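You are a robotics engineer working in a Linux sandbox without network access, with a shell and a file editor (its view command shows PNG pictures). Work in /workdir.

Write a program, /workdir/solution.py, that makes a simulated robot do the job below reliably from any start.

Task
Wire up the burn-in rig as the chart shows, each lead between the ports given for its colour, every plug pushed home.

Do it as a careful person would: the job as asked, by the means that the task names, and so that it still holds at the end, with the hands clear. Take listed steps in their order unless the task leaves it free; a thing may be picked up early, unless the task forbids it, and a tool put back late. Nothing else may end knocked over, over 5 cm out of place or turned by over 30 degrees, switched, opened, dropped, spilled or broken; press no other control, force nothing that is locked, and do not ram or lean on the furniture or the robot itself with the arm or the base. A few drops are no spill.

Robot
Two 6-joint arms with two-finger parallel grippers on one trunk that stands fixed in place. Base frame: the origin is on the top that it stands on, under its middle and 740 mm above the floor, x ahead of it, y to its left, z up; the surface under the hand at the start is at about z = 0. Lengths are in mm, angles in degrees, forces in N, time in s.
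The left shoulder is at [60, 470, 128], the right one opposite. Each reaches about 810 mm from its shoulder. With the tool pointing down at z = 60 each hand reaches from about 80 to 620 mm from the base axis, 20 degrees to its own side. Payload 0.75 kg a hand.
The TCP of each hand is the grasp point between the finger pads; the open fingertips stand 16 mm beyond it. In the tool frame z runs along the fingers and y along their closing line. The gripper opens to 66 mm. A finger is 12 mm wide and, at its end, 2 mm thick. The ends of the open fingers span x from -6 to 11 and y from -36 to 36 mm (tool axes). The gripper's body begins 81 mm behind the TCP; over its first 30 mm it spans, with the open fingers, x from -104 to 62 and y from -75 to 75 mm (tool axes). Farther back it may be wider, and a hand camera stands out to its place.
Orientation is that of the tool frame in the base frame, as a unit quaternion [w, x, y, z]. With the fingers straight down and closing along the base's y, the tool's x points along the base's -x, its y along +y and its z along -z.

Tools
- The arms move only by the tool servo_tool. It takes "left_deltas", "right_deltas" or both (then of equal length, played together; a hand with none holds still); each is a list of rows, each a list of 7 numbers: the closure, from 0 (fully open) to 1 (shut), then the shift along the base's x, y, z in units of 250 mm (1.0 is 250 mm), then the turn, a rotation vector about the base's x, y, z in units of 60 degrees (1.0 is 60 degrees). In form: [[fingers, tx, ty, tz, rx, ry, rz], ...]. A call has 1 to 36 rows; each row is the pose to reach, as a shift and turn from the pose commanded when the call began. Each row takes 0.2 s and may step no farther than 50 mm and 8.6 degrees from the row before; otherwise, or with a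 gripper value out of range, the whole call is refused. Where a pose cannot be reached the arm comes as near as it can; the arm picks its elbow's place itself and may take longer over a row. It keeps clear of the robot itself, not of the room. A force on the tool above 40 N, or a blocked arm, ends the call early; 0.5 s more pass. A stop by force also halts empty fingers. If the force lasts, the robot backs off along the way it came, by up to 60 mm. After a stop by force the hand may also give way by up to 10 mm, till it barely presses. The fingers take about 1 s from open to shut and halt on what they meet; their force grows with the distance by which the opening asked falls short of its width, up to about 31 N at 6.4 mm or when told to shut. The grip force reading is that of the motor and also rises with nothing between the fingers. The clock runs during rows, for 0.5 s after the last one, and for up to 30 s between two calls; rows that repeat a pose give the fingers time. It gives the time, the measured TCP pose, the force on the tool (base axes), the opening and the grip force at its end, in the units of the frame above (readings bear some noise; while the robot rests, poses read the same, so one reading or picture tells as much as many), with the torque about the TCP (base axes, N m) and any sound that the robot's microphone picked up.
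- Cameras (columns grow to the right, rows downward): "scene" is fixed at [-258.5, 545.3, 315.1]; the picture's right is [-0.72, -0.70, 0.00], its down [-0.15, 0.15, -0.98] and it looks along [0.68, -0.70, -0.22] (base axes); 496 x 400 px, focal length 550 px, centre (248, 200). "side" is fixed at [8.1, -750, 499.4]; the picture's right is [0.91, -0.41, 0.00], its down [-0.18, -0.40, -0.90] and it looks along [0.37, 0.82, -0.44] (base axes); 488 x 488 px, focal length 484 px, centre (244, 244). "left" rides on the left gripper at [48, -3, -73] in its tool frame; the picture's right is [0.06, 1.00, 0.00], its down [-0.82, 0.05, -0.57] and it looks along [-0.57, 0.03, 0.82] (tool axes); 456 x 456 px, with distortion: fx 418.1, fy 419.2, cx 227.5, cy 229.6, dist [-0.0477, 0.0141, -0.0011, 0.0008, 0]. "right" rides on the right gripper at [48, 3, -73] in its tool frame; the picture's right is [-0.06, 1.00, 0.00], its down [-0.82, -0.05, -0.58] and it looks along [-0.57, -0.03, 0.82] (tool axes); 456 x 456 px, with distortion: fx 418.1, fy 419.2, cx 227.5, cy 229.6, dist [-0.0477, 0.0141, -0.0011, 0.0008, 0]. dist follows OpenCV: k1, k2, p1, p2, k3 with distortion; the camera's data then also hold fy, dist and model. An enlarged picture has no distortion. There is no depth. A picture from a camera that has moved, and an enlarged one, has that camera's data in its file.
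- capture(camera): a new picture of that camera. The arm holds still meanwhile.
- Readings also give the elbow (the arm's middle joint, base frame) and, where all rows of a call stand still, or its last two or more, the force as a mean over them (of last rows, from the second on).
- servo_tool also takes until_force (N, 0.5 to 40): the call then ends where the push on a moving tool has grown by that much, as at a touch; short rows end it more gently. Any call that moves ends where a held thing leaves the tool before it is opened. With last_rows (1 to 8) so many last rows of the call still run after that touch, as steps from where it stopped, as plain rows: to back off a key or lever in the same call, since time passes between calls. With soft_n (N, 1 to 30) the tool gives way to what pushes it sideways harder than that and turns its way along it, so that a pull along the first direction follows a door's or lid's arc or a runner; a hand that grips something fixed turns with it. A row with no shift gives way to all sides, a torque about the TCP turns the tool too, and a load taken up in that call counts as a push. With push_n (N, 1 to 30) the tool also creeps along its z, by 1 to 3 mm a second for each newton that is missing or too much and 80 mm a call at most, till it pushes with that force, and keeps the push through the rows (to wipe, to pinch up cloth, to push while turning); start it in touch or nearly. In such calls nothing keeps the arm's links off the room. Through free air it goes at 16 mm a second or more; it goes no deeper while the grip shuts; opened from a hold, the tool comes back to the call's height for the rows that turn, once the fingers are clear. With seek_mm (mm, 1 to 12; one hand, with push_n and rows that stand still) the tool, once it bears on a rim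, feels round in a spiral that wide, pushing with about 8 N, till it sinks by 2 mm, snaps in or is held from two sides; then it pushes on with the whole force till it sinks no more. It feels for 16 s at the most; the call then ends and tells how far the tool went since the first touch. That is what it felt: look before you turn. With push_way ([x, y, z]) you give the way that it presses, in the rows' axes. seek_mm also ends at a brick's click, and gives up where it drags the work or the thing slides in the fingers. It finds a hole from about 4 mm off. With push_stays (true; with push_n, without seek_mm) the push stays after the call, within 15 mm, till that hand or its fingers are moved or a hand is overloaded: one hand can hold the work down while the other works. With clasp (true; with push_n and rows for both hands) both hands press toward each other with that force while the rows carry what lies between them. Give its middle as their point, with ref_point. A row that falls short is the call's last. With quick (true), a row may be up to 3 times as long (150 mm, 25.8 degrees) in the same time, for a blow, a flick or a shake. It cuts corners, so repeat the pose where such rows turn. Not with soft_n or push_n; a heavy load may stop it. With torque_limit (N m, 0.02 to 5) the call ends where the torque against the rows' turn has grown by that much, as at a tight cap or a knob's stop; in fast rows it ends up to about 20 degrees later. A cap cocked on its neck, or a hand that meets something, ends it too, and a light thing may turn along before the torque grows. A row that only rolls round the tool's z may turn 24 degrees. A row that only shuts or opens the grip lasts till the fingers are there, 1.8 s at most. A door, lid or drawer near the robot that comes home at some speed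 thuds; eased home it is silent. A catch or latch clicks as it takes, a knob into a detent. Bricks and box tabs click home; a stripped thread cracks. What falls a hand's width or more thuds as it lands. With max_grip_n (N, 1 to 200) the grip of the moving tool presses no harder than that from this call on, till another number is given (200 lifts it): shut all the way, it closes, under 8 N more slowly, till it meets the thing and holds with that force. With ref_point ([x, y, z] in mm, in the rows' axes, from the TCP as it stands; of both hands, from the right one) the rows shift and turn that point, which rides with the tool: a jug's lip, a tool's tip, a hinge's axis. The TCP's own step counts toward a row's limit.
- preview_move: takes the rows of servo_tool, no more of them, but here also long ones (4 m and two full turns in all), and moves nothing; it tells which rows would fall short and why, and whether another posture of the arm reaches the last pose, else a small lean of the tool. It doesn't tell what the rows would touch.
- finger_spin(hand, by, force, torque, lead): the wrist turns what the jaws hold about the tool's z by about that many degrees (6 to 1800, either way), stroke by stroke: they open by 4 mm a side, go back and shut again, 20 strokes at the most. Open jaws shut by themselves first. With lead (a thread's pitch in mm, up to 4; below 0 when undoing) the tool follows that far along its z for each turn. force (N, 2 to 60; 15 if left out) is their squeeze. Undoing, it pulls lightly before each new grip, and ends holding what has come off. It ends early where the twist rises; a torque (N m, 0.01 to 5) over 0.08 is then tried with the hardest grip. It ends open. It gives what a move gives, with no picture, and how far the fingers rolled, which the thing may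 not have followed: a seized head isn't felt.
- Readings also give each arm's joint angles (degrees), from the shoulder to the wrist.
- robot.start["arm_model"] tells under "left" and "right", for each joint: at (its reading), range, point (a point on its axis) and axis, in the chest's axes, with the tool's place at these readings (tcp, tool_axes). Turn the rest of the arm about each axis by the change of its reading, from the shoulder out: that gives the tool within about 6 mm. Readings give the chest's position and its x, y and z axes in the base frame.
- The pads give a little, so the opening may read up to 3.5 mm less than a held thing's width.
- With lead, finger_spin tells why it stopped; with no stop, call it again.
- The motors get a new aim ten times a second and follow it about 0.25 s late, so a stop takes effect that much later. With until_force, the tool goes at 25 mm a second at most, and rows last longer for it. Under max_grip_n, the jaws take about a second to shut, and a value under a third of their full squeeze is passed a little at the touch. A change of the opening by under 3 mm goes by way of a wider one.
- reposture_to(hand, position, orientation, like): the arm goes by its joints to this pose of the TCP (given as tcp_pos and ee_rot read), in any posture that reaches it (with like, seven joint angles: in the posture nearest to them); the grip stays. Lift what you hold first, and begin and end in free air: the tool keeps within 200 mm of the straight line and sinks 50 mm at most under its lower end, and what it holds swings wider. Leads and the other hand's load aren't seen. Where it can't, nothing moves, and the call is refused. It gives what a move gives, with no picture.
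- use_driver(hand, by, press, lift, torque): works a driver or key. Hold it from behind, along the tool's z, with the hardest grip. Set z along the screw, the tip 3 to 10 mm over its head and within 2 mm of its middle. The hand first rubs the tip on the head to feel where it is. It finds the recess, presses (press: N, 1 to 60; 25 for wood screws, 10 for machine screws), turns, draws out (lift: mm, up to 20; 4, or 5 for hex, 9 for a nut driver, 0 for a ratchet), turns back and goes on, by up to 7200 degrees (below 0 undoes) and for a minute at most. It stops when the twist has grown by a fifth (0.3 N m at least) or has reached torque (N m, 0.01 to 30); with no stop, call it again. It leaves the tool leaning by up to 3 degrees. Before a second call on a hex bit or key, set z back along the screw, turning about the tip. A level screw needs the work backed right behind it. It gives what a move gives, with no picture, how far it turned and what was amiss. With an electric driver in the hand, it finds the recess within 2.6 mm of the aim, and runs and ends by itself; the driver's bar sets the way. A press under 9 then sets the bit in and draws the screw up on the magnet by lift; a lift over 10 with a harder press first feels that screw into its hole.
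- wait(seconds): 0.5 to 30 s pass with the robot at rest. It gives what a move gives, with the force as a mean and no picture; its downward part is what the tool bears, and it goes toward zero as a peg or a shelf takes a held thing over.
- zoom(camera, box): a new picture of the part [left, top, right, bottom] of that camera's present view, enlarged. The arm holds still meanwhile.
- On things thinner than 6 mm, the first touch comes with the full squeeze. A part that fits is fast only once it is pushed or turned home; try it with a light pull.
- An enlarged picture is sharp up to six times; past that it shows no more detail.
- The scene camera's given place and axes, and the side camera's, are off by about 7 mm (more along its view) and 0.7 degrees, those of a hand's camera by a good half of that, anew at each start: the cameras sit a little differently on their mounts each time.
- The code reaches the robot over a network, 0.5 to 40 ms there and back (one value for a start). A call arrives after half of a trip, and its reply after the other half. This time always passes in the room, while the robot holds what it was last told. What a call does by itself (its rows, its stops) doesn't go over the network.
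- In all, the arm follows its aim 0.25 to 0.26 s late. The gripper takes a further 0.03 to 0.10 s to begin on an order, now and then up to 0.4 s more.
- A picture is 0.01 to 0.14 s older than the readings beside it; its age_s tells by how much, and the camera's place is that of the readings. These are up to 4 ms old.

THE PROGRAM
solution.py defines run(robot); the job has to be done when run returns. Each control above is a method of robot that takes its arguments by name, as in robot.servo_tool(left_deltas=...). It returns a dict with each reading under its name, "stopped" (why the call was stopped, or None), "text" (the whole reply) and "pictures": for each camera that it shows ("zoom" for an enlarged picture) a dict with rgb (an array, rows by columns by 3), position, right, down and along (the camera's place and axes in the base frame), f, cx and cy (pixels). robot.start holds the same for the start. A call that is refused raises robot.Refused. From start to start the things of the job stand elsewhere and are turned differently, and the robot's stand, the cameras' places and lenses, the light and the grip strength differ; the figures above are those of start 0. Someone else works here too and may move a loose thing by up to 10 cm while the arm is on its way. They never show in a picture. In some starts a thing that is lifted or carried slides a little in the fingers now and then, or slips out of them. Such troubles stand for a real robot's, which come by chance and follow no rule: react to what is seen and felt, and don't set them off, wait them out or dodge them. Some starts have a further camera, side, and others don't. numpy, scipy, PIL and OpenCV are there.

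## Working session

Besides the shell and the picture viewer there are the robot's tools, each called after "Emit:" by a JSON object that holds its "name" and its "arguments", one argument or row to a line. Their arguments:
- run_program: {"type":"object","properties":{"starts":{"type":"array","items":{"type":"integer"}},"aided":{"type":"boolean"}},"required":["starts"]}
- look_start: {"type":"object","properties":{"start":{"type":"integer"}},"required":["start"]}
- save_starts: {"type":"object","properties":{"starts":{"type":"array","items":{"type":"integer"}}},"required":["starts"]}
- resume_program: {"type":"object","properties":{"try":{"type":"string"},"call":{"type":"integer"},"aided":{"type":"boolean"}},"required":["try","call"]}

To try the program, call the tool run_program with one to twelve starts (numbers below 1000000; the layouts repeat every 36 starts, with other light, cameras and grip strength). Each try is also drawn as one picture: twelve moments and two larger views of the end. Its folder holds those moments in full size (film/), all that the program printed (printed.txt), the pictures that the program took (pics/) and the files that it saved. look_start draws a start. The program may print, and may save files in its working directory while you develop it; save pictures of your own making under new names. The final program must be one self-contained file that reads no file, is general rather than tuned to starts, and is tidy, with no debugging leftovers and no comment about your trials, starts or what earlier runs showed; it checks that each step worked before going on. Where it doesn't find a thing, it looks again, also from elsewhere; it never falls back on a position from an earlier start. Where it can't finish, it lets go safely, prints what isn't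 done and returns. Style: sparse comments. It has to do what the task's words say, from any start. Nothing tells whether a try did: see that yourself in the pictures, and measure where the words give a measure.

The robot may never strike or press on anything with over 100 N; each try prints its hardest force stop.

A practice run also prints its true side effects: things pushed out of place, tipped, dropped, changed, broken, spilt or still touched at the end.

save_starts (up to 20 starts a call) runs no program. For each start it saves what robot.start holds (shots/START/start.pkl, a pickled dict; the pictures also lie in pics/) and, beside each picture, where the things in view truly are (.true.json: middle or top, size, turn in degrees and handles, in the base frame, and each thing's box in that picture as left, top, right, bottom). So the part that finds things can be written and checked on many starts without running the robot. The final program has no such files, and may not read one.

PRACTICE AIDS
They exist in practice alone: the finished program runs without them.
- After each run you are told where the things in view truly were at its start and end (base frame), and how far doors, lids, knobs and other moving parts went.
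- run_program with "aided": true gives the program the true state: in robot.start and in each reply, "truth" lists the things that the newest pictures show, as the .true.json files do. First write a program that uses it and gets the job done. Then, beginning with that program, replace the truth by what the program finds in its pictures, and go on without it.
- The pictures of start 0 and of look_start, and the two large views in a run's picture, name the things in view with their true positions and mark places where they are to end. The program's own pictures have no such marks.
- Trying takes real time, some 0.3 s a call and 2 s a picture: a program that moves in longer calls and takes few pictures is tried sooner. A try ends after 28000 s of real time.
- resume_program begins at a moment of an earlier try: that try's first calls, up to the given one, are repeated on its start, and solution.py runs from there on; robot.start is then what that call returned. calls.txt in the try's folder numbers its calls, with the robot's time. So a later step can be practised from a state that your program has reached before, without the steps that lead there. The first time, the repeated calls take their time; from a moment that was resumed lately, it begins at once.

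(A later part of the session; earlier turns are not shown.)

Emit:
{"name": "run_program", "arguments": {
  "starts": [0,2,8],
  "aided": true
}}

```text
start 0: the program ran to its end; ended at 1648 s after 819 calls; force stops 0; side effects: none; picture: runs/011_start0/film.png
truly, at the start (base frame, mm): black lead middle [270.0, 74.0, 2.0]; black plug middle [379.0, 124.0, 6.0], turned -76.0 degrees; black plug middle [390.0, 79.0, 6.0], turned -76.0 degrees; red lead middle [244.0, -205.0, 2.0]; red plug middle [340.0, -131.0, 5.0], turned -64.0 degrees; red plug middle [361.0, -172.0, 5.0], turned -64.0 degrees; yellow lead middle [280.0, 270.0, 2.0]; yellow plug middle [389.0, 222.0, 5.0], turned -125.0 degrees; yellow plug middle [363.0, 184.0, 5.0], turned -125.0 degrees; blue lead middle [238.0, -278.0, 2.0]; blue plug middle [345.0, -222.0, 5.0], turned -74.0 degrees; blue plug middle [358.0, -266.0, 5.0], turned -74.0 degrees; green lead middle [276.0, -64.0, 2.0]; green plug middle [377.0, 5.0, 5.0], turned -67.0 degrees; green plug middle [395.0, -38.0, 5.0], turned -67.0 degrees; white lead middle [311.0, -340.0, 2.0]
truly, at the end (base frame, mm): black lead middle [343.0, 145.0, 12.0]; black plug middle [460.0, 170.0, 24.0], turned -90.0 degrees; black plug middle [460.0, 111.0, 25.0], turned -90.0 degrees; red lead middle [344.0, 11.0, 10.0]; red plug middle [459.0, 69.0, 24.0], turned -89.0 degrees; red plug middle [457.0, -62.0, 21.0], turned -111.0 degrees; yellow lead middle [332.0, -48.0, 11.0]; yellow plug middle [459.0, 27.0, 24.0], turned -89.0 degrees; yellow plug middle [342.0, -125.0, 7.0], turned 77.0 degrees; blue lead middle [359.0, -138.0, 11.0]; blue plug middle [459.0, -15.0, 24.0], turned -89.0 degrees; blue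 plug middle [460.0, -254.0, 24.0], turned -90.0 degrees; green lead middle [375.0, -205.0, 14.0]; green plug middle [463.0, -109.0, 24.0], turned -89.0 degrees; green plug middle [464.0, -296.0, 24.0], turned -90.0 degrees; white lead middle [346.0, -274.0, 11.0]
yellow plug for DOCK B IN: the fingers closed to 14.2 mm on a plug 9 mm wide
yellow plug for DOCK B IN: the fingers closed to 14.2 mm on a plug 13 mm wide
yellow plug for DOCK B IN: the fingers closed to 14.2 mm on a plug 13 mm wide
yellow plug for DOCK B IN: the fingers closed to 14.0 mm on a plug 13 mm wide
yellow plug for DOCK B IN: the fingers closed to 14.0 mm on a plug 13 mm wide
yellow plug for DOCK B IN: the fingers closed to 8.0 mm on a plug 13 mm wide
yellow plug for DOCK B IN: the fingers closed to 8.0 mm on a plug 13 mm wide

start 2: the program ran to its end; ended at 1329 s after 767 calls; force stops 0; side effects: none; picture: runs/011_start2/film.png
truly, at the start (base frame, mm): black lead middle [203.0, 78.0, 3.0]; black plug middle [316.0, 75.0, 6.0], turned -105.0 degrees; black plug middle [321.0, 36.0, 6.0], turned -102.0 degrees; red lead middle [190.0, -97.0, 3.0]; red plug middle [311.0, -93.0, 5.0], turned -99.0 degrees; red plug middle [305.0, -138.0, 5.0], turned -99.0 degrees; yellow lead middle [233.0, 133.0, 3.0]; yellow plug middle [353.0, 179.0, 5.0], turned -74.0 degrees; yellow plug middle [338.0, 139.0, 5.0], turned -70.0 degrees; blue lead middle [237.0, -169.0, 2.0]; blue plug middle [357.0, -176.0, 5.0], turned -104.0 degrees; blue plug middle [347.0, -220.0, 5.0], turned -104.0 degrees; green lead middle [258.0, -80.0, 2.0]; green plug middle [379.0, -63.0, 5.0], turned -93.0 degrees; green plug middle [376.0, -109.0, 5.0], turned -93.0 degrees; white lead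 middle [242.0, -330.0, 2.0]
truly, at the end (base frame, mm): black lead middle [329.0, 79.0, 13.0]; black plug middle [410.0, 170.0, 24.0], turned -88.0 degrees; black plug middle [411.0, 111.0, 24.0], turned -88.0 degrees; red lead middle [316.0, 4.0, 20.0]; red plug middle [410.0, 69.0, 24.0], turned -90.0 degrees; red plug middle [410.0, -67.0, 24.0], turned -91.0 degrees; yellow lead middle [332.0, -20.0, 15.0]; yellow plug middle [409.0, 27.0, 24.0], turned -90.0 degrees; yellow plug middle [410.0, -158.0, 24.0], turned -93.0 degrees; blue lead middle [327.0, -101.0, 15.0]; blue plug middle [407.0, -13.0, 24.0], turned -98.0 degrees; blue plug middle [410.0, -254.0, 24.0], turned -92.0 degrees; green lead middle [303.0, -203.0, 14.0]; green plug middle [413.0, -109.0, 24.0], turned -89.0 degrees; green plug middle [414.0, -296.0, 24.0], turned -90.0 degrees; white lead middle [295.0, -268.0, 12.0]
red plug for HUB 1: the fingers closed to 0.0 mm on a plug 17 mm wide

start 8: the program ran to its end; ended at 866 s after 458 calls; force stops 0; side effects: none; picture: runs/011_start8/film.png
truly, at the start (base frame, mm): black lead middle [304.0, 40.0, 2.0]; black plug middle [420.0, 72.0, 6.0], turned -84.0 degrees; black plug middle [423.0, 27.0, 6.0], turned -86.0 degrees; red lead middle [238.0, -130.0, 3.0]; red plug middle [354.0, -102.0, 5.0], turned -85.0 degrees; red plug middle [359.0, -148.0, 5.0], turned -87.0 degrees; yellow lead middle [266.0, 87.0, 3.0]; yellow plug middle [351.0, 155.0, 5.0], turned -64.0 degrees; yellow plug middle [382.0, 135.0, 5.0], turned -64.0 degrees; blue lead middle [177.0, -165.0, 3.0]; blue plug middle [293.0, -191.0, 5.0], turned -116.0 degrees; blue plug middle [278.0, -236.0, 5.0], turned -117.0 degrees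; green lead middle [291.0, -91.0, 7.0]; green plug middle [405.0, -56.0, 5.0], turned -81.0 degrees; green plug middle [412.0, -102.0, 5.0], turned -81.0 degrees; white lead middle [228.0, -251.0, 2.0]
truly, at the end (base frame, mm): black lead middle [351.0, 150.0, 12.0]; black plug middle [461.0, 170.0, 24.0], turned -89.0 degrees; black plug middle [461.0, 111.0, 24.0], turned -90.0 degrees; red lead middle [345.0, -2.0, 13.0]; red plug middle [459.0, 69.0, 24.0], turned -90.0 degrees; red plug middle [460.0, -67.0, 24.0], turned -90.0 degrees; yellow lead middle [353.0, -59.0, 11.0]; yellow plug middle [459.0, 27.0, 24.0], turned -90.0 degrees; yellow plug middle [460.0, -159.0, 24.0], turned -90.0 degrees; blue lead middle [360.0, -131.0, 12.0]; blue plug middle [459.0, -15.0, 24.0], turned -90.0 degrees; blue plug middle [460.0, -254.0, 24.0], turned -90.0 degrees; green lead middle [354.0, -201.0, 15.0]; green plug middle [463.0, -109.0, 24.0], turned -90.0 degrees; green plug middle [464.0, -296.0, 24.0], turned -90.0 degrees; white lead middle [345.0, -270.0, 10.0]
red plug for HUB 1: no way to get at it
```

```bash
cd /workdir; grep -v -E 'press|down |seen|descend|^     ' runs/011_start0/say.txt | cut -c1-150 | head -120; grep -E 'press|SEATED' runs/011_start8/say.txt | head -30
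```

```text
[16s v6] fingers True
[30s v11] fingers True
[30s v11] begin [-463.6   84.4   -0.3] 
[30s v11] DEAL right white jack [ -41.2 -267.1    5. ] yaw 6 roll -4 pitch -1 m 0.98 f 0.98 LOGGER B real 60
[70s v15]   grip 10.0 31.0 low 0.4
[74s v16]   in hand [-0.3 -0.1  0.2  0.  -0.8  0.1] 0.93
[80s v16]   text None ['heard: snap']
[84s v16]   SEATED LOGGER B 1
[84s v16] DEAL right green jack [-99.1  85.    5. ] yaw 23 roll -1 pitch 1 m 0.99 f 1.00 DOCK A SENSE real 128
[109s v20]   grip 10.0 31.3 low 2.4
[114s v21]   in hand [ 0.4 -0.1 -0.9 -0.   1.1  0.1] 1.0
[132s v21]   text None ['heard: snap']
[136s v21]   SEATED DOCK A SENSE 2
[136s v21] DEAL right blue usb-c [-115.1 -184.9    4.4] yaw 17 roll -2 pitch -0 m 1.00 f 1.00 LOGGER USB real 199
[162s v25]   grip 12.0 30.8 low -0.0
[167s v26]   in hand [ 0.4 -0.  -0.3 -0.1 -1.3  0.1] 0.88
[174s v26]   text None ['heard: snap']
[178s v26]   SEATED LOGGER USB 3
[181s v26] DEAL left yellow usb-a [-84.2 308.1   4.8] yaw -35 roll -2 pitch 0 m 0.83 f 1.00 HUB 2 real 258
[207s v30]   grip 16.0 30.8 low 1.1
[213s v31]   in hand [ 1.3  0.  -1.2 -0.   0.8  0.2] 0.91
[224s v31]   text None ['heard: snap']
[230s v31]   SEATED HUB 2 4
[230s v31] DEAL left black dc [-96.3 206.3   4.9] yaw 14 roll 4 pitch 1 m 0.91 f 0.88 SUPPLY OUT real 334
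[256s v35]   grip 10.8 31.1 low -0.1
[262s v36]   in hand [ 0.6 -0.  -1.5 -0.   2.5  0.1] 0.7
[270s v36]   text None ['heard: snap']
[274s v36]   SEATED SUPPLY OUT 5
[274s v36] DEAL left black dc [-85.2 162.4   6.7] yaw 14 roll 4 pitch 1 m 0.71 f 0.85 HUB DC real 395
[298s v40]   grip 10.8 31.3 low 1.0
[303s v41]   in hand [ 1.   0.  -0.9  0.  -1.3  0.1] 0.94
[310s v41]   text None ['heard: snap']
[314s v41]   SEATED HUB DC 6
[314s v41] DEAL left yellow usb-c [-89.9 252.4   5.6] yaw 55 roll -1 pitch -1 m 0.73 f 1.00 DOCK B IN real 450
[325s v44] !! moved in inspect
[332s v44] DEAL right red usb-a [-133.4  -50.7    4.4] yaw 26 roll 1 pitch -0 m 0.98 f 1.00 HUB 1 real 465
[358s v48]   grip 16.0 31.2 low 2.1
[359s v48]   LAY [-123.   22.    5.    0.    0.    0.]
[371s v48] DEAL left red usb-a [-138.   22.    5.] yaw 0 roll 0 pitch 0 m 0.00 f 0.00 HUB 1 real 508
[390s v52]   grip 16.0 31.1 low 1.1
[396s v53]   in hand [ 0.9  0.  -0.2 -0.   0.2 -0.2] 0.95
[404s v53]   text None ['heard: snap']
[409s v53]   SEATED HUB 1 7
[412s v53] DEAL right red usb-c [-110.8  -86.6    4.9] yaw -3 roll 4 pitch -0 m 0.97 f 1.00 DOCK A IN real 570
[437s v57]   grip 11.8 31.0 low -0.4
[442s v58]   in hand [-0.  -0.  -1.   0.   1.4  0.1] 0.93
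[449s v58]   text None ['heard: snap']
[453s v58]   SEATED DOCK A IN 8
[453s v58] DEAL right blue usb-a [-128.7 -139.     4.6] yaw 12 roll 1 pitch 0 m 0.92 f 1.00 HUB 3 real 619
[478s v62]   grip 16.0 31.3 low 0.5
[484s v63]   in hand [ 0.4 -0.1 -0.7 -0.   0.9  0.1] 0.98
[491s v63]   text None ['heard: snap']
[496s v63]   SEATED HUB 3 9
[496s v63] DEAL right white jack [ -46.4 -220.5    4.7] yaw 2 roll 2 pitch 0 m 0.95 f 0.79 DOCK B SENSE real 671
[519s v67]   grip 10.0 30.9 low 2.1
[524s v68]   in hand [-0.2 -0.   0.   0.   0.6  0.3] 0.91
[530s v68]   text None ['heard: snap']
[536s v68]   SEATED DOCK B SENSE 10
[536s v68] DEAL right green jack [-72.1  41.2   5.5] yaw 62 roll 3 pitch -1 m 0.96 f 1.00 LOGGER A real 716
[546s v71] !! moved in inspect
[546s v71] DEAL right green jack [-46.9  56.4   4.6] yaw 56 roll 1 pitch 0 m 0.88 f 0.96 LOGGER A real 727
[559s v74]   FREE tilt 25 yaw 56 low 0.8 gap 23 cost 5.0 harm 5.0 ('blue', array([-46.3,  66.5,  24.8]))
[568s v74]   grip 2.2 30.8 low -0.2
[573s v74] DEAL right green jack [-63.5  19.4   5.2] yaw 56 roll 2 pitch 1 m 0.00 f 0.00 LOGGER A real 760
[584s v77]   FREE tilt 25 yaw 70 low 0.8 gap 23 cost 5.0 harm 5.0 ('red', array([-66.8,  18.5,  19.8]))
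[595s v77]   grip 1.6 31.2 low 14.2
[605s v77] DEAL left yellow usb-c [-33.  313.5   4.3] yaw 63 roll 2 pitch -3 m 0.86 f 0.99 DOCK B IN real 798
[622s v81]   grip 12.0 30.8 low 2.2
[623s v81]   LAY [-117.    70.     4.5    0.     0.     0. ]
[636s v81] DEAL right yellow usb-c [-130.    70.     4.5] yaw 0 roll 0 pitch 0 m 0.00 f 0.00 DOCK B IN real 839
[658s v85]   grip 14.2 31.0 low 3.9
[658s v85] !! yellow plug for DOCK B IN: the fingers closed to 14.2 mm on a plug 9 mm wide
[661s v85] DEAL right green jack [-64.9   6.7   5. ] yaw 70 roll 0 pitch 1 m 0.94 f 1.00 LOGGER A real 868
[678s v89]   grip 10.0 30.8 low 1.9
[685s v90]   in hand [ 0.3 -0.  -0.6 -0.  -0.3  0.1] 0.94
[696s v90]   text None ['heard: snap']
[701s v90]   SEATED LOGGER A 11
[701s v90] DEAL right yellow usb-c [-118.3   64.8    7.2] yaw -18 roll -2 pitch 1 m 0.70 f 1.00 DOCK B IN real 939
[723s v94]   grip 14.2 31.5 low 4.6
[723s v94] !! yellow plug for DOCK B IN: the fingers closed to 14.2 mm on a plug 13 mm wide
[726s v94] DEAL right yellow usb-c [-117.5   63.8    9.2] yaw -15 roll 21 pitch -9 m 0.79 f 0.99 DOCK B IN real 965
[749s v98]   grip 14.2 31.2 low 5.0
[749s v98] !! yellow plug for DOCK B IN: the fingers closed to 14.2 mm on a plug 13 mm wide
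[752s v98] DEAL right yellow usb-c [-117.2   62.9    8.9] yaw -16 roll -10 pitch -6 m 0.70 f 0.96 DOCK B IN real 995
[774s v102]   grip 14.0 31.0 low 3.7
[774s v102] !! yellow plug for DOCK B IN: the fingers closed to 14.0 mm on a plug 13 mm wide
[777s v102] DEAL right yellow usb-c [-116.5   62.4    9. ] yaw -17 roll -11 pitch -7 m 0.68 f 0.97 DOCK B IN real 1025
[799s v106]   grip 14.0 30.9 low 4.2
[799s v106] !! yellow plug for DOCK B IN: the fingers closed to 14.0 mm on a plug 13 mm wide
[802s v106] DEAL right yellow usb-c [-116.4   61.8    9.4] yaw -18 roll -12 pitch -6 m 0.74 f 0.96 DOCK B IN real 1058
[823s v110]   grip 8.0 30.3 low 5.7
[823s v110] !! yellow plug for DOCK B IN: the fingers closed to 8.0 mm on a plug 13 mm wide
[826s v110] DEAL right yellow usb-c [-116.6   61.3    8.9] yaw -19 roll -10 pitch -5 m 0.72 f 0.96 DOCK B IN real 1091
[849s v114]   grip 8.0 31.0 low 5.8
[849s v114] !! yellow plug for DOCK B IN: the fingers closed to 8.0 mm on a plug 13 mm wide
[852s v114] DEAL right yellow usb-c [-114.8   60.8    7.7] yaw -19 roll -6 pitch -1 m 0.68 f 0.97 DOCK B IN real 1126
[868s v118] DEAL right yellow usb-c [-113.3   60.6    6.9] yaw -18 roll -4 pitch -1 m 0.72 f 0.98 DOCK B IN real 1148
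[891s v122]   grip 8.0 31.2 low 1.2
[892s v122]   LAY [-141.    22.     4.5   90.     0.     0. ]
[899s v122] DEAL right yellow usb-c [-154.    22.     4.5] yaw 0 roll 90 pitch 0 m 0.00 f 0.00 DOCK B IN real 1214
[925s v126]   grip 8.0 30.7 low 1.0
[926s v126]   LAY [-173.    -2.     4.5   90.     0.     0. ]
[934s v126] DEAL right yellow usb-c [-186.    -2.     4.5] yaw 0 roll 90 pitch 0 m 0.00 f 0.00 DOCK B IN real 1275
[955s v130] DEAL right yellow usb-c [-179.1   -3.7    6. ] yaw -30 roll 93 pitch 0 m 0.86 f 1.00 DOCK B IN real 1301
[977s v134]   grip 8.0 31.1 low 0.2
[978s v134]   LAY [-109.   -58.     4.5   90.     0.     0. ]
[986s v134] DEAL right yellow usb-c [-122.   -58.     4.5] yaw 0 roll 90 pitch 0 m 0.00 f 0.00 DOCK B IN real 1355
[999s v137] !! moved in inspect
[999s v137] DEAL right yellow usb-c [-128.8  -32.1    6.2] yaw -14 roll 91 pitch -1 m 0.84 f 1.00 DOCK B IN real 1373
[1024s v141] DEAL right yellow usb-c [-128.8  -32.2    6.2] yaw -14 roll 91 pitch -0 m 0.95 f 1.00 DOCK B IN real 1403
[1044s v145] DEAL right yellow usb-c [-128.8  -32.1    6.3] yaw -14 roll 91 pitch -0 m 0.96 f 1.00 DOCK B IN real 1428
[1064s v149] DEAL right yellow usb-c [-128.6  -32.2    6.2] yaw -14 roll 91 pitch -0 m 0.96 f 1.00 DOCK B IN real 1451
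[1084s v153] DEAL right yellow usb-c [-128.6  -32.2    6.3] yaw -14 roll 91 pitch -0 m 0.96 f 1.00 DOCK B IN real 1474
[1104s v157] DEAL right yellow usb-c [-128.8  -32.3    6.4] yaw -14 roll 89 pitch -0 m 0.96 f 1.00 DOCK B IN real 1497
[1125s v161] DEAL right yellow usb-c [-128.8  -32.2    6.2] yaw -14 roll 90 pitch -0 m 0.96 f 1.00 DOCK B IN real 1523
[1146s v165] DEAL right yellow usb-c [-128.7  -32.     6.4] yaw -14 roll 92 pitch -0 m 0.95 f 1.00 DOCK B IN real 1550
[1168s v169] DEAL right yellow usb-c [-128.8  -32.1    6.2] yaw -14 roll 91 pitch -0 m 0.96 f 1.00 DOCK B IN real 1575
[1189s v173] DEAL right yellow usb-c [-128.6  -32.1    6. ] yaw -14 roll 91 pitch -0 m 0.96 f 1.00 DOCK B IN real 1601
[1210s v177] DEAL right yellow usb-c [-128.7  -32.1    6.3] yaw -14 roll 91 pitch -0 m 0.96 f 1.00 DOCK B IN real 1626
[1231s v181] DEAL right yellow usb-c [-128.8  -32.3    6.2] yaw -14 roll 90 pitch 0 m 0.96 f 1.00 DOCK B IN real 1653
[85s v16]   press 3.0 [-8.6 -0.4  0.4 -0.1  0.  -0. ] [-4.4  0.9 -0.8]
[86s v16]   press 7.0 [-4.2 -0.3  0.5 -0.1  0.3 -0.1] [-9.1  0.5 -0.6]
[88s v16]   press 11.0 [-1.3 -0.7  0.8  0.1  0.3 -0.3] [-21.6  -0.    2.3]
[89s v16]   press 11.0 [-1.1 -0.8  0.4 -0.1  0.8 -0.6] [-31.2  -3.4   8.3]
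[92s v16]   SEATED LOGGER B 1
[142s v24]   press 3.0 [-12.4   0.   -0.5   0.1   0.7  -0.2] [-15.2  -6.2   4.3]
[144s v24]   press 7.0 [-6.4 -0.6  0.5  0.1  0.1 -0. ] [-7.1  1.2 -1.5]
[145s v24]   press 11.0 [-0.1 -0.8  0.4  0.4  0.1 -0.2] [-14.1  -1.7  -1. ]
[146s v24]   press 11.0 [-0.  -0.9  0.2  0.2  0.7 -0.5] [-25.8  -6.2   4.4]
[150s v24]   SEATED DOCK B SENSE 2
[182s v29]   press 3.0 [-3.4 -0.5  0.4 -0.1  0.4 -0.4] [-13.7  -3.9   2.3]
[184s v29]   press 7.0 [-0.2 -0.6  0.1  0.   0.3 -0.5] [-15.9  -3.4   1.6]
[185s v29]   press 11.0 [ 0.1 -0.7  0.1  0.   0.6 -0.6] [-27.5  -4.9   5.9]
[188s v29]   SEATED LOGGER USB 3
[316s v44]   press 3.0 [-4.2 -0.5  0.3 -0.3  0.5  0.3] [-9.4  4.5  0.4]
[318s v44]   press 7.0 [-0.3 -0.4  0.  -0.2  0.4  0.2] [-9.8  0.6 -1.4]
[319s v44]   press 11.0 [ 0.8 -0.2  0.2 -0.4  0.9  0.1] [-20.6   3.8   1.9]
[320s v44]   press 11.0 [ 0.8 -0.2  0.2 -0.4  1.1  0.3] [-21.4   3.9   1.2]
[324s v44]   SEATED HUB DC 4
[360s v49]   press 3.0 [-4.  -0.4 -0.  -0.2  0.4  0.2] [-8.9  5.   1.5]
[361s v49]   press 7.0 [-1.  -0.1 -0.1 -0.3  0.5  0.2] [-11.2  -0.2   0.1]
[363s v49]   press 11.0 [ 1.4 -0.  -0.1 -0.4  0.9  0.4] [-23.4   5.2   2. ]
[364s v49]   press 11.0 [ 1.4 -0.1 -0.1 -0.4  0.9  0.4] [-22.7   5.5   2.1]
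[367s v49]   SEATED HUB 2 5
[401s v54]   press 3.0 [-3.9 -0.1 -0.2  0.2  0.5 -0. ] [-9.7  3.3  0.5]
[402s v54]   press 7.0 [ 0.7 -0.1 -0.1  0.   0.3  0.2] [-11.3   1.3  -0.7]
[404s v54]   press 11.0 [ 1.3 -0.1 -0.1 -0.2  1.   0.5] [-21.5   4.2   1.7]
[405s v54]   press 11.0 [ 1.3 -0.1 -0.1 -0.2  1.1  0.5] [-21.9   3.3   1.1]
[408s v54]   SEATED SUPPLY OUT 6
[447s v59]   press 3.0 [-5.7 -0.  -0.4 -0.2  0.1  0. ] [-7.  -1.4 -0. ]
```

View /workdir/runs/011_start2/film.png

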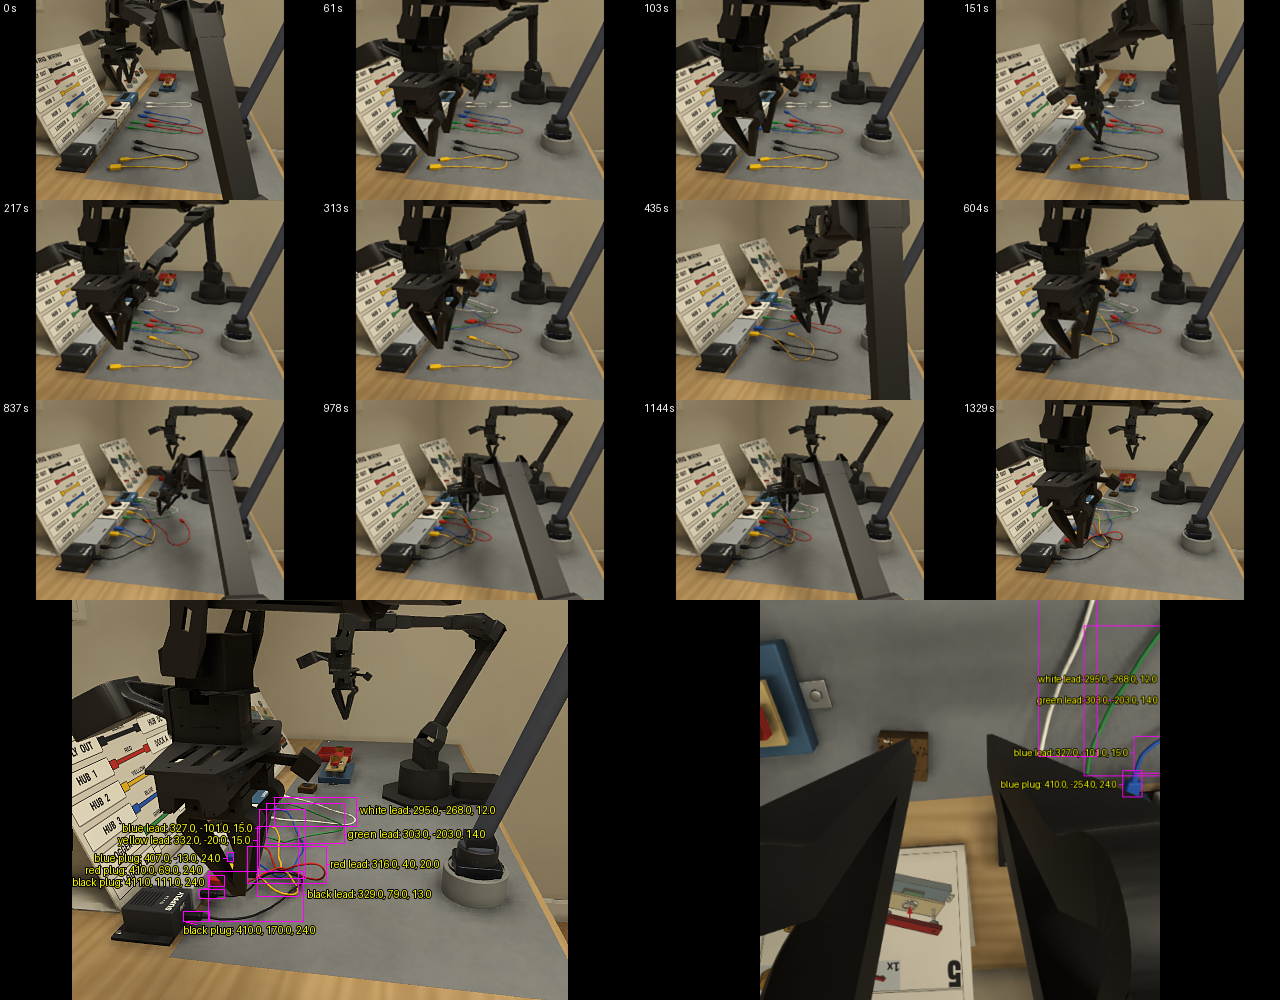

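```bash
cd /workdir; ls; wc -l src/*.py dev/*.py; cat src/a_head.py src/b_view.py
```

```text
__pycache__
dev
pics
runs
shots
solution.py
src
start0
v
   135 src/a_head.py
   243 src/b_view.py
   287 src/c_arm.py
   174 src/d_plug.py
   129 src/e_clutter.py
   387 src/f_job.py
    59 dev/ba0.py
    21 dev/cam.py
  1355 dev/core.py
    59 dev/g1.py
    51 dev/kin.py
    31 dev/l1.py
    24 dev/ld.py
    11 dev/m.py
    16 dev/mont.py
    10 dev/mont2.py
    11 dev/p1.py
    18 dev/p2.py
    21 dev/p3.py
    18 dev/plot.py
    97 dev/rig.py
    26 dev/t1.py
    11 dev/t2.py
    22 dev/t3.py
    30 dev/t4.py
    26 dev/t5.py
    10 dev/t6.py
    40 dev/t7.py
    40 dev/t8.py
    14 dev/vis.py
    14 dev/x1.py
    35 dev/x2.py
    37 dev/x3.py
    23 dev/x4.py
    16 dev/x_common.py
    62 dev/x_log.py
  3563 total
"""Wire up the burn-in rig.

All places are in the rig's frame: x into its front face, y to the left, z up from the bench, in mm and degrees.
Each arm calibrates itself against the rig's ports and lettering.
"""
from copy import copy
from functools import cached_property
from itertools import product

import cv2
import numpy as np
from scipy import ndimage
from scipy.linalg import block_diag
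from scipy.optimize import least_squares
from scipy.sparse.csgraph import connected_components
from scipy.spatial import KDTree
from scipy.spatial.transform import Rotation

CHART = {
    'black': ('SUPPLY OUT', 'HUB DC'),
    'red': ('HUB 1', 'DOCK A IN'),
    'yellow': ('HUB 2', 'DOCK B IN'),
    'blue': ('HUB 3', 'LOGGER USB'),
    'green': ('LOGGER A', 'DOCK A SENSE'),
    'white': ('LOGGER B', 'DOCK B SENSE'),
}
# port: kind, y, and the width, y and z of its label
PORTS = {
    'SUPPLY OUT': ('dc', 252.9, 14.3, 253.0, 38.0),
    'HUB DC': ('dc', 194.0, 9.2, 193.9, 38.07),
    'HUB 1': ('usb-a', 152.0, 2.8, 152.45, 38.0),
    'HUB 2': ('usb-a', 110.0, 3.9, 110.15, 38.13),
    'HUB 3': ('usb-a', 68.0, 3.9, 68.15, 37.97),
    'DOCK A IN': ('usb-c', 16.0, 6.9, 15.9, 38.03),
    'DOCK A SENSE': ('jack', -26.1, 22.6, -26.3, 38.04),
    'DOCK B IN': ('usb-c', -76.2, 6.9, -76.3, 38.03),
    'DOCK B SENSE': ('jack', -118.3, 22.6, -118.5, 38.04),
    'LOGGER USB': ('usb-c', -171.4, 14.0, -171.5, 38.1),
    'LOGGER A': ('jack', -213.5, 5.0, -213.55, 37.92),
    'LOGGER B': ('jack', -255.55, 4.2, -255.6, 38.0),
}
PORT_Z, RIG_TOP = 24.0, 46.1
HOLES = {'dc': (6.3, 6.3), 'usb-a': (13.0, 5.3), 'usb-c': (9.4, 3.7), 'jack': (4.4, 4.4)}
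# plug: length, width, height and corner radius of its body, length of its metal tip
PLUGS = {'dc': (28, 12, 11, 3.8, 10), 'usb-a': (30, 17, 10, 2.1, 9), 'usb-c': (26, 13, 9, 2.25, 6.5),
         'jack': (27, 11, 10, 3.5, 14)}
BOOT, CABLE = 12.0, 1.75
# box: grey of its case, grey of its print
SHADES = {'SUPPLY': (30, 140), 'HUB': (90, 15), 'DOCK A': (135, 15), 'DOCK B': (135, 15), 'LOGGER': (40, 140)}
# lettering on the lids: box, text, x, y, width, height
LIDS = [
    ('SUPPLY', 'SUPPLY', 10.3, 252.35, 46.5, 8.3), ('SUPPLY', '12V 3A', 26.3, 252.95, 22, 5),
    ('HUB', 'HUB', 10.3, 130.85, 25.5, 8.2), ('HUB', 'PELWISKET', 58.6, 130.7, 38.5, 5),
    ('DOCK A', 'DOCK', 10.35, -0.1, 35.5, 8.2), ('DOCK A', 'A', 10.55, -23.55, 7.6, 8.2),
    ('DOCK B', 'DOCK', 10.4, -92.25, 35.5, 8.2), ('DOCK B', 'B', 10.35, -115.9, 7, 8.2),
    ('LOGGER', 'LOGGER', 10.4, -213.9, 51, 8.3),
]
COLOURS = list(CHART)
X, Y, Z = np.eye(3)
GAP = 66.0
# the edge of a fingertip in the hand's frame, and how fast the finger widens and thickens from there
TIP_Z, TIP_FRONT, TIP_BACK = 16.0, -1.8, 8.7
WIDENING, THICKENING = 0.19, 0.47


class Trouble(Exception):
    """A step did not work out."""


class Moved(Trouble):
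    """A plug is no longer where it was seen."""


def turn(v):
    return cv2.Rodrigues(np.radians(np.asarray(v, float)))[0]


def turn_of(R):
    return np.degrees(Rotation.from_matrix(R).as_rotvec())


def norm(v):
    return np.linalg.norm(v, axis=-1)


def unit(v):
    return v / np.maximum(norm(v), 1e-9)[..., None]


def pose(p=(0, 0, 0), R=np.eye(3)):
    T = np.eye(4)
    T[:3, :3], T[:3, 3] = R, p
    return T


def inverse(T):
    return pose(-T[:3, :3].T @ T[:3, 3], T[:3, :3].T)


def carry(T, P):
    return np.asarray(P, float) @ T[:3, :3].T + T[:3, 3]


def moved(T, d):
    return pose(T[:3, 3] + d[:3], turn(d[3:]) @ T[:3, :3] if len(d) > 3 else T[:3, :3])


def between(A, B):
    return np.r_[B[:3, 3] - A[:3, 3], turn_of(B[:3, :3] @ A[:3, :3].T)]


def attitude(tilt, yaw=0.0):
    """The hand pointing down, its fingers swung forward by tilt."""
    return turn(Z * yaw) @ turn(Y * (180 - tilt))


def wrap(angle):
    return (angle + 180) % 360 - 180


def peak(a, b, c):
    return 0.5 * (a - c) / np.minimum(a - 2 * b + c, -1e-9)


def ramp(x, low, high):
    return np.clip((x - low) / (high - low), 0, 1)


def lattice(*axes):
    return np.stack(np.meshgrid(*axes, indexing='ij'), -1).astype(float)


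MAT = lattice(np.arange(-300, -25, 4), np.arange(-400, 270, 4), [0]).reshape(-1, 3)


class View:
    """A picture with the pose T of its camera."""

    def __init__(self, picture):
        self.rgb = picture['rgb'].astype(np.float32)
        self.grey = cv2.GaussianBlur(self.rgb[..., :2].mean(2), (0, 0), 0.6)
        self.size = np.array(self.grey.shape[::-1])
        self.f = np.array([picture['f'], picture.get('fy', picture['f'])])
        self.c = np.array([picture['cx'], picture['cy']]) - 0.5
        self.dist = np.array(picture.get('dist', np.zeros(5)), float)
        axes = np.array([picture['right'], picture['down'], picture['along']]).T
        self.reported = pose(picture['position'], Rotation.from_matrix(axes).as_matrix())
        self.T = self.reported
        self.hidden = np.zeros(self.grey.shape, bool)

    def px(self, P, T=None):
        T = self.T if T is None else T
        c = (np.asarray(P, float) - T[:3, 3]) @ T[:3, :3]
        z = np.maximum(c[..., 2], 1)
        x, y = np.clip(c[..., 0] / z, -2, 2), np.clip(c[..., 1] / z, -2, 2)
        k1, k2, p1, p2 = self.dist[:4]
        r = x * x + y * y
        g = 1 + k1 * r + k2 * r * r + 2 * (p1 * y + p2 * x)
        return np.stack([x * g + p2 * r, y * g + p1 * r], -1) * self.f + self.c

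    def shows(self, uv):
        k = np.rint(uv).astype(int)
        inside = ((k >= 1) & (k < self.size - 1)).all(-1)
        k = np.clip(k, 0, self.size - 1)
        return inside & ~self.hidden[k[..., 1], k[..., 0]]

    def covered(self, P, margin=0):
        """The pixels behind the convex hull of some points."""
        mask = np.zeros(self.grey.shape, np.uint8)
        hull = cv2.convexHull(np.rint(self.px(P)).astype(np.int32))
        cv2.fillConvexPoly(mask, hull, 1)
        cv2.polylines(mask, [hull], True, 1, 1 + 2 * int(margin))
        return mask > 0

    def hide_fingers(self, gap):
        for side in (-1, 1):
            finger = [[x, side * (gap / 2 + y), TIP_Z - d] for d in (0, 70) for y in (0, 0.4 + THICKENING * d)
                      for x in (TIP_FRONT - WIDENING * d, TIP_BACK + WIDENING * d)]
            self.hidden |= self.covered(carry(self.hand, finger), 5)

    @cached_property
    def balanced(self):
        """The picture in units of the mat's grey."""
        uv = self.px(MAT)
        seen = sample(self.rgb, uv[self.shows(uv)]) if self.shows(uv).sum() > 30 else self.rgb[~self.hidden]
        grey = seen[np.ptp(seen, axis=1) <= np.percentile(np.ptp(seen, axis=1), 70)]
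        return self.rgb / np.maximum(np.percentile(grey, 60, axis=0), 10).astype(np.float32)

    @cached_property
    def paints(self):
        """For each lead, how much each pixel looks like it."""
        image = cv2.GaussianBlur(self.balanced, (0, 0), 0.7)
        r, g, b = cv2.split(image)
        top, low = image.max(2), image.min(2)
        tint = (top - low) / (top + 0.3)
        mat = ((tint < 0.1) & (abs(g - 1) < 0.4) & ~self.hidden).astype(np.float32)
        light = (cv2.blur(g * mat, (91, 91)) + 0.02) / (cv2.blur(mat, (91, 91)) + 0.02)

        def over(p, q):
            return (p - q) / (p + q + 0.3)

        paints = {'black': ramp(top / light, 0.6, 0.4) * ramp(tint, 0.3, 0.2),
                  'red': ramp(over(r, g), 0.17, 0.35) * ramp(over(r, g) - over(g, b), -0.05, 0.1),
                  'yellow': ramp(over(g, b), 0.23, 0.43) * ramp(over(r, g), -0.08, 0),
                  'blue': ramp(over(b, g), 0.08, 0.24),
                  'green': ramp(over(g, np.maximum(r, b)), 0.05, 0.2),
                  'white': ramp(low / light, 1.15, 1.45) * ramp(tint, 0.27, 0.19)}
        return {colour: paint * ~self.hidden for colour, paint in paints.items()}

    @cached_property
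    def bare(self):
        """How much each pixel shows no lead at all."""
        return (1 - np.max(list(self.paints.values()), 0)) * ~self.hidden

    def contrast(self, colour):
        """A picture that falls off at the outline of a plug of this colour."""
        if colour == 'black':
            return -np.log(cv2.GaussianBlur(self.grey, (0, 0), 0.8) + 8)
        if colour == 'white':
            return 1.5 * cv2.GaussianBlur(self.balanced.min(2), (0, 0), 0.8)
        return self.paints[colour]


def sample(image, uv):
    uv = np.asarray(uv, np.float32)
    flat = uv.reshape(-1, 2)
    sheet = np.resize(flat, (len(flat) // 1000 + 1, 1000, 2))
    values = cv2.remap(image, sheet, None, cv2.INTER_LINEAR, borderMode=cv2.BORDER_REPLICATE)
    return values.reshape(-1, *image.shape[2:])[:len(flat)].reshape(uv.shape[:-1] + image.shape[2:])


class Mark:
    """A flat pattern at a known place on the rig."""

    def __init__(self, name, place, down, size, art, ground, margin):
        self.name, self.place, self.axes = name, np.array(place, float), np.array([-Y, down])
        self.size, self.art = np.array(size, float), art.astype(np.float32)
        self.ground, self.margin = ground, margin

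    def template(self, scale, blur=0.9):
        n = 2 * np.ceil((self.size / 2 + self.margin) * scale).astype(int) + 1
        shape = np.array(self.art.shape[::-1])
        k = self.size * scale * 3 / shape
        art = cv2.GaussianBlur(self.art, (0, 0), max(0.3, 0.4 / k[0]), sigmaY=max(0.3, 0.4 / k[1]))
        shift = (n * 3 - 1) / 2 - k * (shape - 1) / 2
        art = cv2.warpAffine(art, np.c_[np.diag(k), shift], tuple(n * 3), borderValue=self.ground)
        return cv2.GaussianBlur(cv2.resize(art, tuple(n), interpolation=cv2.INTER_AREA), (0, 0), blur)

    def find(self, view, reach):
        """Its pixel and how well it matches there, within reach pixels of where it is expected."""
        at = view.px(self.place)
        scale = norm(view.px(self.place + self.axes) - at)
        if not view.shows(at) or (scale * self.size).min() < 2.5 or (scale * self.size).max() > 400:
            return None, 0.0
        template = self.template(scale)
        n = np.array(template.shape[::-1]) // 2 + reach
        grid = np.dstack(np.meshgrid(np.arange(-n[0], n[0] + 1), np.arange(-n[1], n[1] + 1))) / scale
        score = cv2.matchTemplate(sample(view.grey, view.px(self.place + grid @ self.axes)), template,
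                                  cv2.TM_CCOEFF_NORMED)
        j, i = np.unravel_index(score.argmax(), score.shape)
        if min(i, j) == 0 or max(i, j) == 2 * reach:
            return None, 0.0
        shift = (np.array([i + peak(*score[j, i - 1:i + 2]), j + peak(*score[j - 1:j + 2, i])]) - reach) / scale
        corners = shift + (self.size / 2 + self.margin) * [[1, 1], [1, -1], [-1, 1], [-1, -1]]
        if not view.shows(view.px(self.place + corners @ self.axes)).all():
            return None, 0.0
        return view.px(self.place + shift @ self.axes), float(score[j, i])


def lettering(text, case, ink):
    sheet = np.zeros((200, 130 * len(text) + 60), np.uint8)
    cv2.putText(sheet, text, (30, 150), cv2.FONT_HERSHEY_SIMPLEX, 5, 255, 24)
    x, y, w, h = cv2.boundingRect(sheet)
    return case + (ink - case) * (sheet[y:y + h, x:x + w] / 255)


def rig_marks():
    marks = []
    for port, (kind, y, width, label_y, label_z) in PORTS.items():
        box, text = port.rsplit(' ', 1)
        case, ink = SHADES[box]
        w, h = HOLES[kind]
        a, b = np.meshgrid(*(np.linspace(-1, 1, 160) * (s / 2 + 0.6) for s in (w, h)))
        out = np.hypot(a, b) - w / 2 if w == h else np.maximum(abs(a) - w / 2, abs(b) - h / 2)
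        art = np.where(out < 0, 12, np.where(out < 0.61, 95, case))
        marks.append(Mark(port, (0, y, PORT_Z), -Z, (w + 1.2, h + 1.2), art, case, 2.0))
        marks.append(Mark(port + ' label', (0.37, label_y, label_z), -Z, (width, 6.1),
                          lettering(text, case, ink), case, 2.0))
    for box, text, x, y, w, h in LIDS:
        marks.append(Mark('lid', (x, y, RIG_TOP), -X, (w, h), lettering(text, *SHADES[box]), SHADES[box][0], 2.5))
    marks.append(Mark('display', (47.8, -213.6, RIG_TOP), -X, (92, 30), np.zeros((60, 184)), 1, 5.0))
    return marks


MARKS = rig_marks()


def locate(view, reaches):
    """Fit the camera's pose to the marks. Gives the marks that agree and the information matrix of the fit."""
    slack = np.array([20, 20, 20, 5, 5, 5.0])
    for reach in reaches:
        found = [(m, *m.find(view, reach)) for m in MARKS]
        found = [(m, uv) for m, uv, score in found if score > 0.7]
        if len(found) < 4:
            return [], None
        places, pixels = np.array([m.place for m, _ in found]), np.array([uv for _, uv in found])

        def misfit(d):
            return np.r_[(view.px(places, moved(view.T, d)) - pixels).ravel(), d / slack]

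        fit = least_squares(misfit, np.zeros(6), loss='soft_l1', max_nfev=25)
        fit = least_squares(misfit, fit.x, loss='cauchy', f_scale=0.5, max_nfev=25)
        view.T = moved(view.T, fit.x)
    good = norm(view.px(places) - pixels) < 1.2
    at = view.px(places[good])
    J = np.array([(view.px(places[good], moved(view.T, d)) - at).ravel() for d in np.eye(6) * 0.01]) / 0.01
    return [m for (m, _), ok in zip(found, good) if ok], J @ J.T / 0.15 ** 2 + np.diag(slack ** -2)


def search_rig(view):
    """Find the rig by the names on its lids, with nothing known but the camera's reported pose."""
    guesses = []
    across, ahead = np.meshgrid(240 - np.arange(481.0), 180 - np.arange(361.0))
    grain = np.random.default_rng(0).random(across.shape, np.float32) * 3
    eye, along = view.reported[:3, 3], view.reported[:3, 2]
    middle = eye + along * (RIG_TOP - eye[2]) / min(along[2], -0.3)
    for yaw in range(-20, 21, 5):
        R = turn(Z * yaw)
        plane = middle + np.dstack([ahead, across, 0 * across]) @ R.T
        image = sample(view.grey, view.px(plane, view.reported)) + grain
        for mark in MARKS:
            if mark.name == 'lid' and mark.size[0] > 25 and mark.size[1] > 6:
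                template = mark.template(np.ones(2))
                score = cv2.matchTemplate(image, template, cv2.TM_CCOEFF_NORMED)
                j, i = np.unravel_index(score.argmax(), score.shape)
                place = plane[j + template.shape[0] // 2, i + template.shape[1] // 2]
                guesses.append((score[j, i], pose(place - R @ mark.place, R)))
    fits = []
    for _, rig in sorted(guesses, key=lambda g: -g[0])[:4]:
        view.T = inverse(rig) @ view.reported
        fits.append((*locate(view, (12, 4, 3)), view.T))
    marks, information, view.T = max(fits, key=lambda f: len(f[0]))
    return marks, information


def edge_line(grey, a, b, outward):
    """The straight dark-to-light edge near the stretch from a to b."""
    normal = (b - a)[::-1] * [1, -1] / norm(b - a)
    normal *= np.sign(normal @ outward)
    steps = np.arange(-5, 5.01, 0.25)
    points = a + (b - a) * np.linspace(0.15, 0.85, 16)[:, None]
    rise = np.gradient(sample(grey, points[:, None] + steps[:, None] * normal), axis=1)
    weight = np.maximum(rise - 0.4 * rise.max(1, keepdims=True), 0) + 1e-9
    points = points + ((weight * steps).sum(1) / weight.sum(1))[:, None] * normal
    dx, dy, x, y = cv2.fitLine(points.astype(np.float32), cv2.DIST_HUBER, 0, 0.01, 0.01).ravel()
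    return np.cross([x, y, 1], [dx, dy, 0])


def finger_corners(views):
    """Pixels of the front and back corner of each open fingertip: what stays dark in all the views."""
    grey = cv2.GaussianBlur(np.max([v.rgb.max(2) for v in views], 0), (0, 0), 0.7)
    corners = []
    for inward, column in ((1, 3), (-1, -4)):
        level = 0.6 * np.median(grey[230:300, column]) + 0.4 * np.percentile(grey[60:220, 150:310], 25)
        dark = cv2.morphologyEx((grey[:250] < level).astype(np.uint8), cv2.MORPH_OPEN, np.ones((3, 3)))
        labels = cv2.connectedComponents(dark)[1]
        points = np.argwhere(labels == labels[245, column])[:, ::-1].astype(float)
        back = points[np.argmax(points @ [0.7 * inward, -1])]
        near = points[norm(points - back) < 50]
        front = near[np.argmax(near @ [inward, 0.1])] + [0, 0.01]
        end = edge_line(grey, back, front, [inward, 0])
        for side in (edge_line(grey, front, front + [-9 * inward, 23], [inward, 0]),
                     edge_line(grey, back + [-5 * inward, 1], back + [-35 * inward, 11], [0, -1])):
            point = np.cross(end, side)
            corners.append(point[:2] / (point[2] + 1e-12))
    return np.array(corners)
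```

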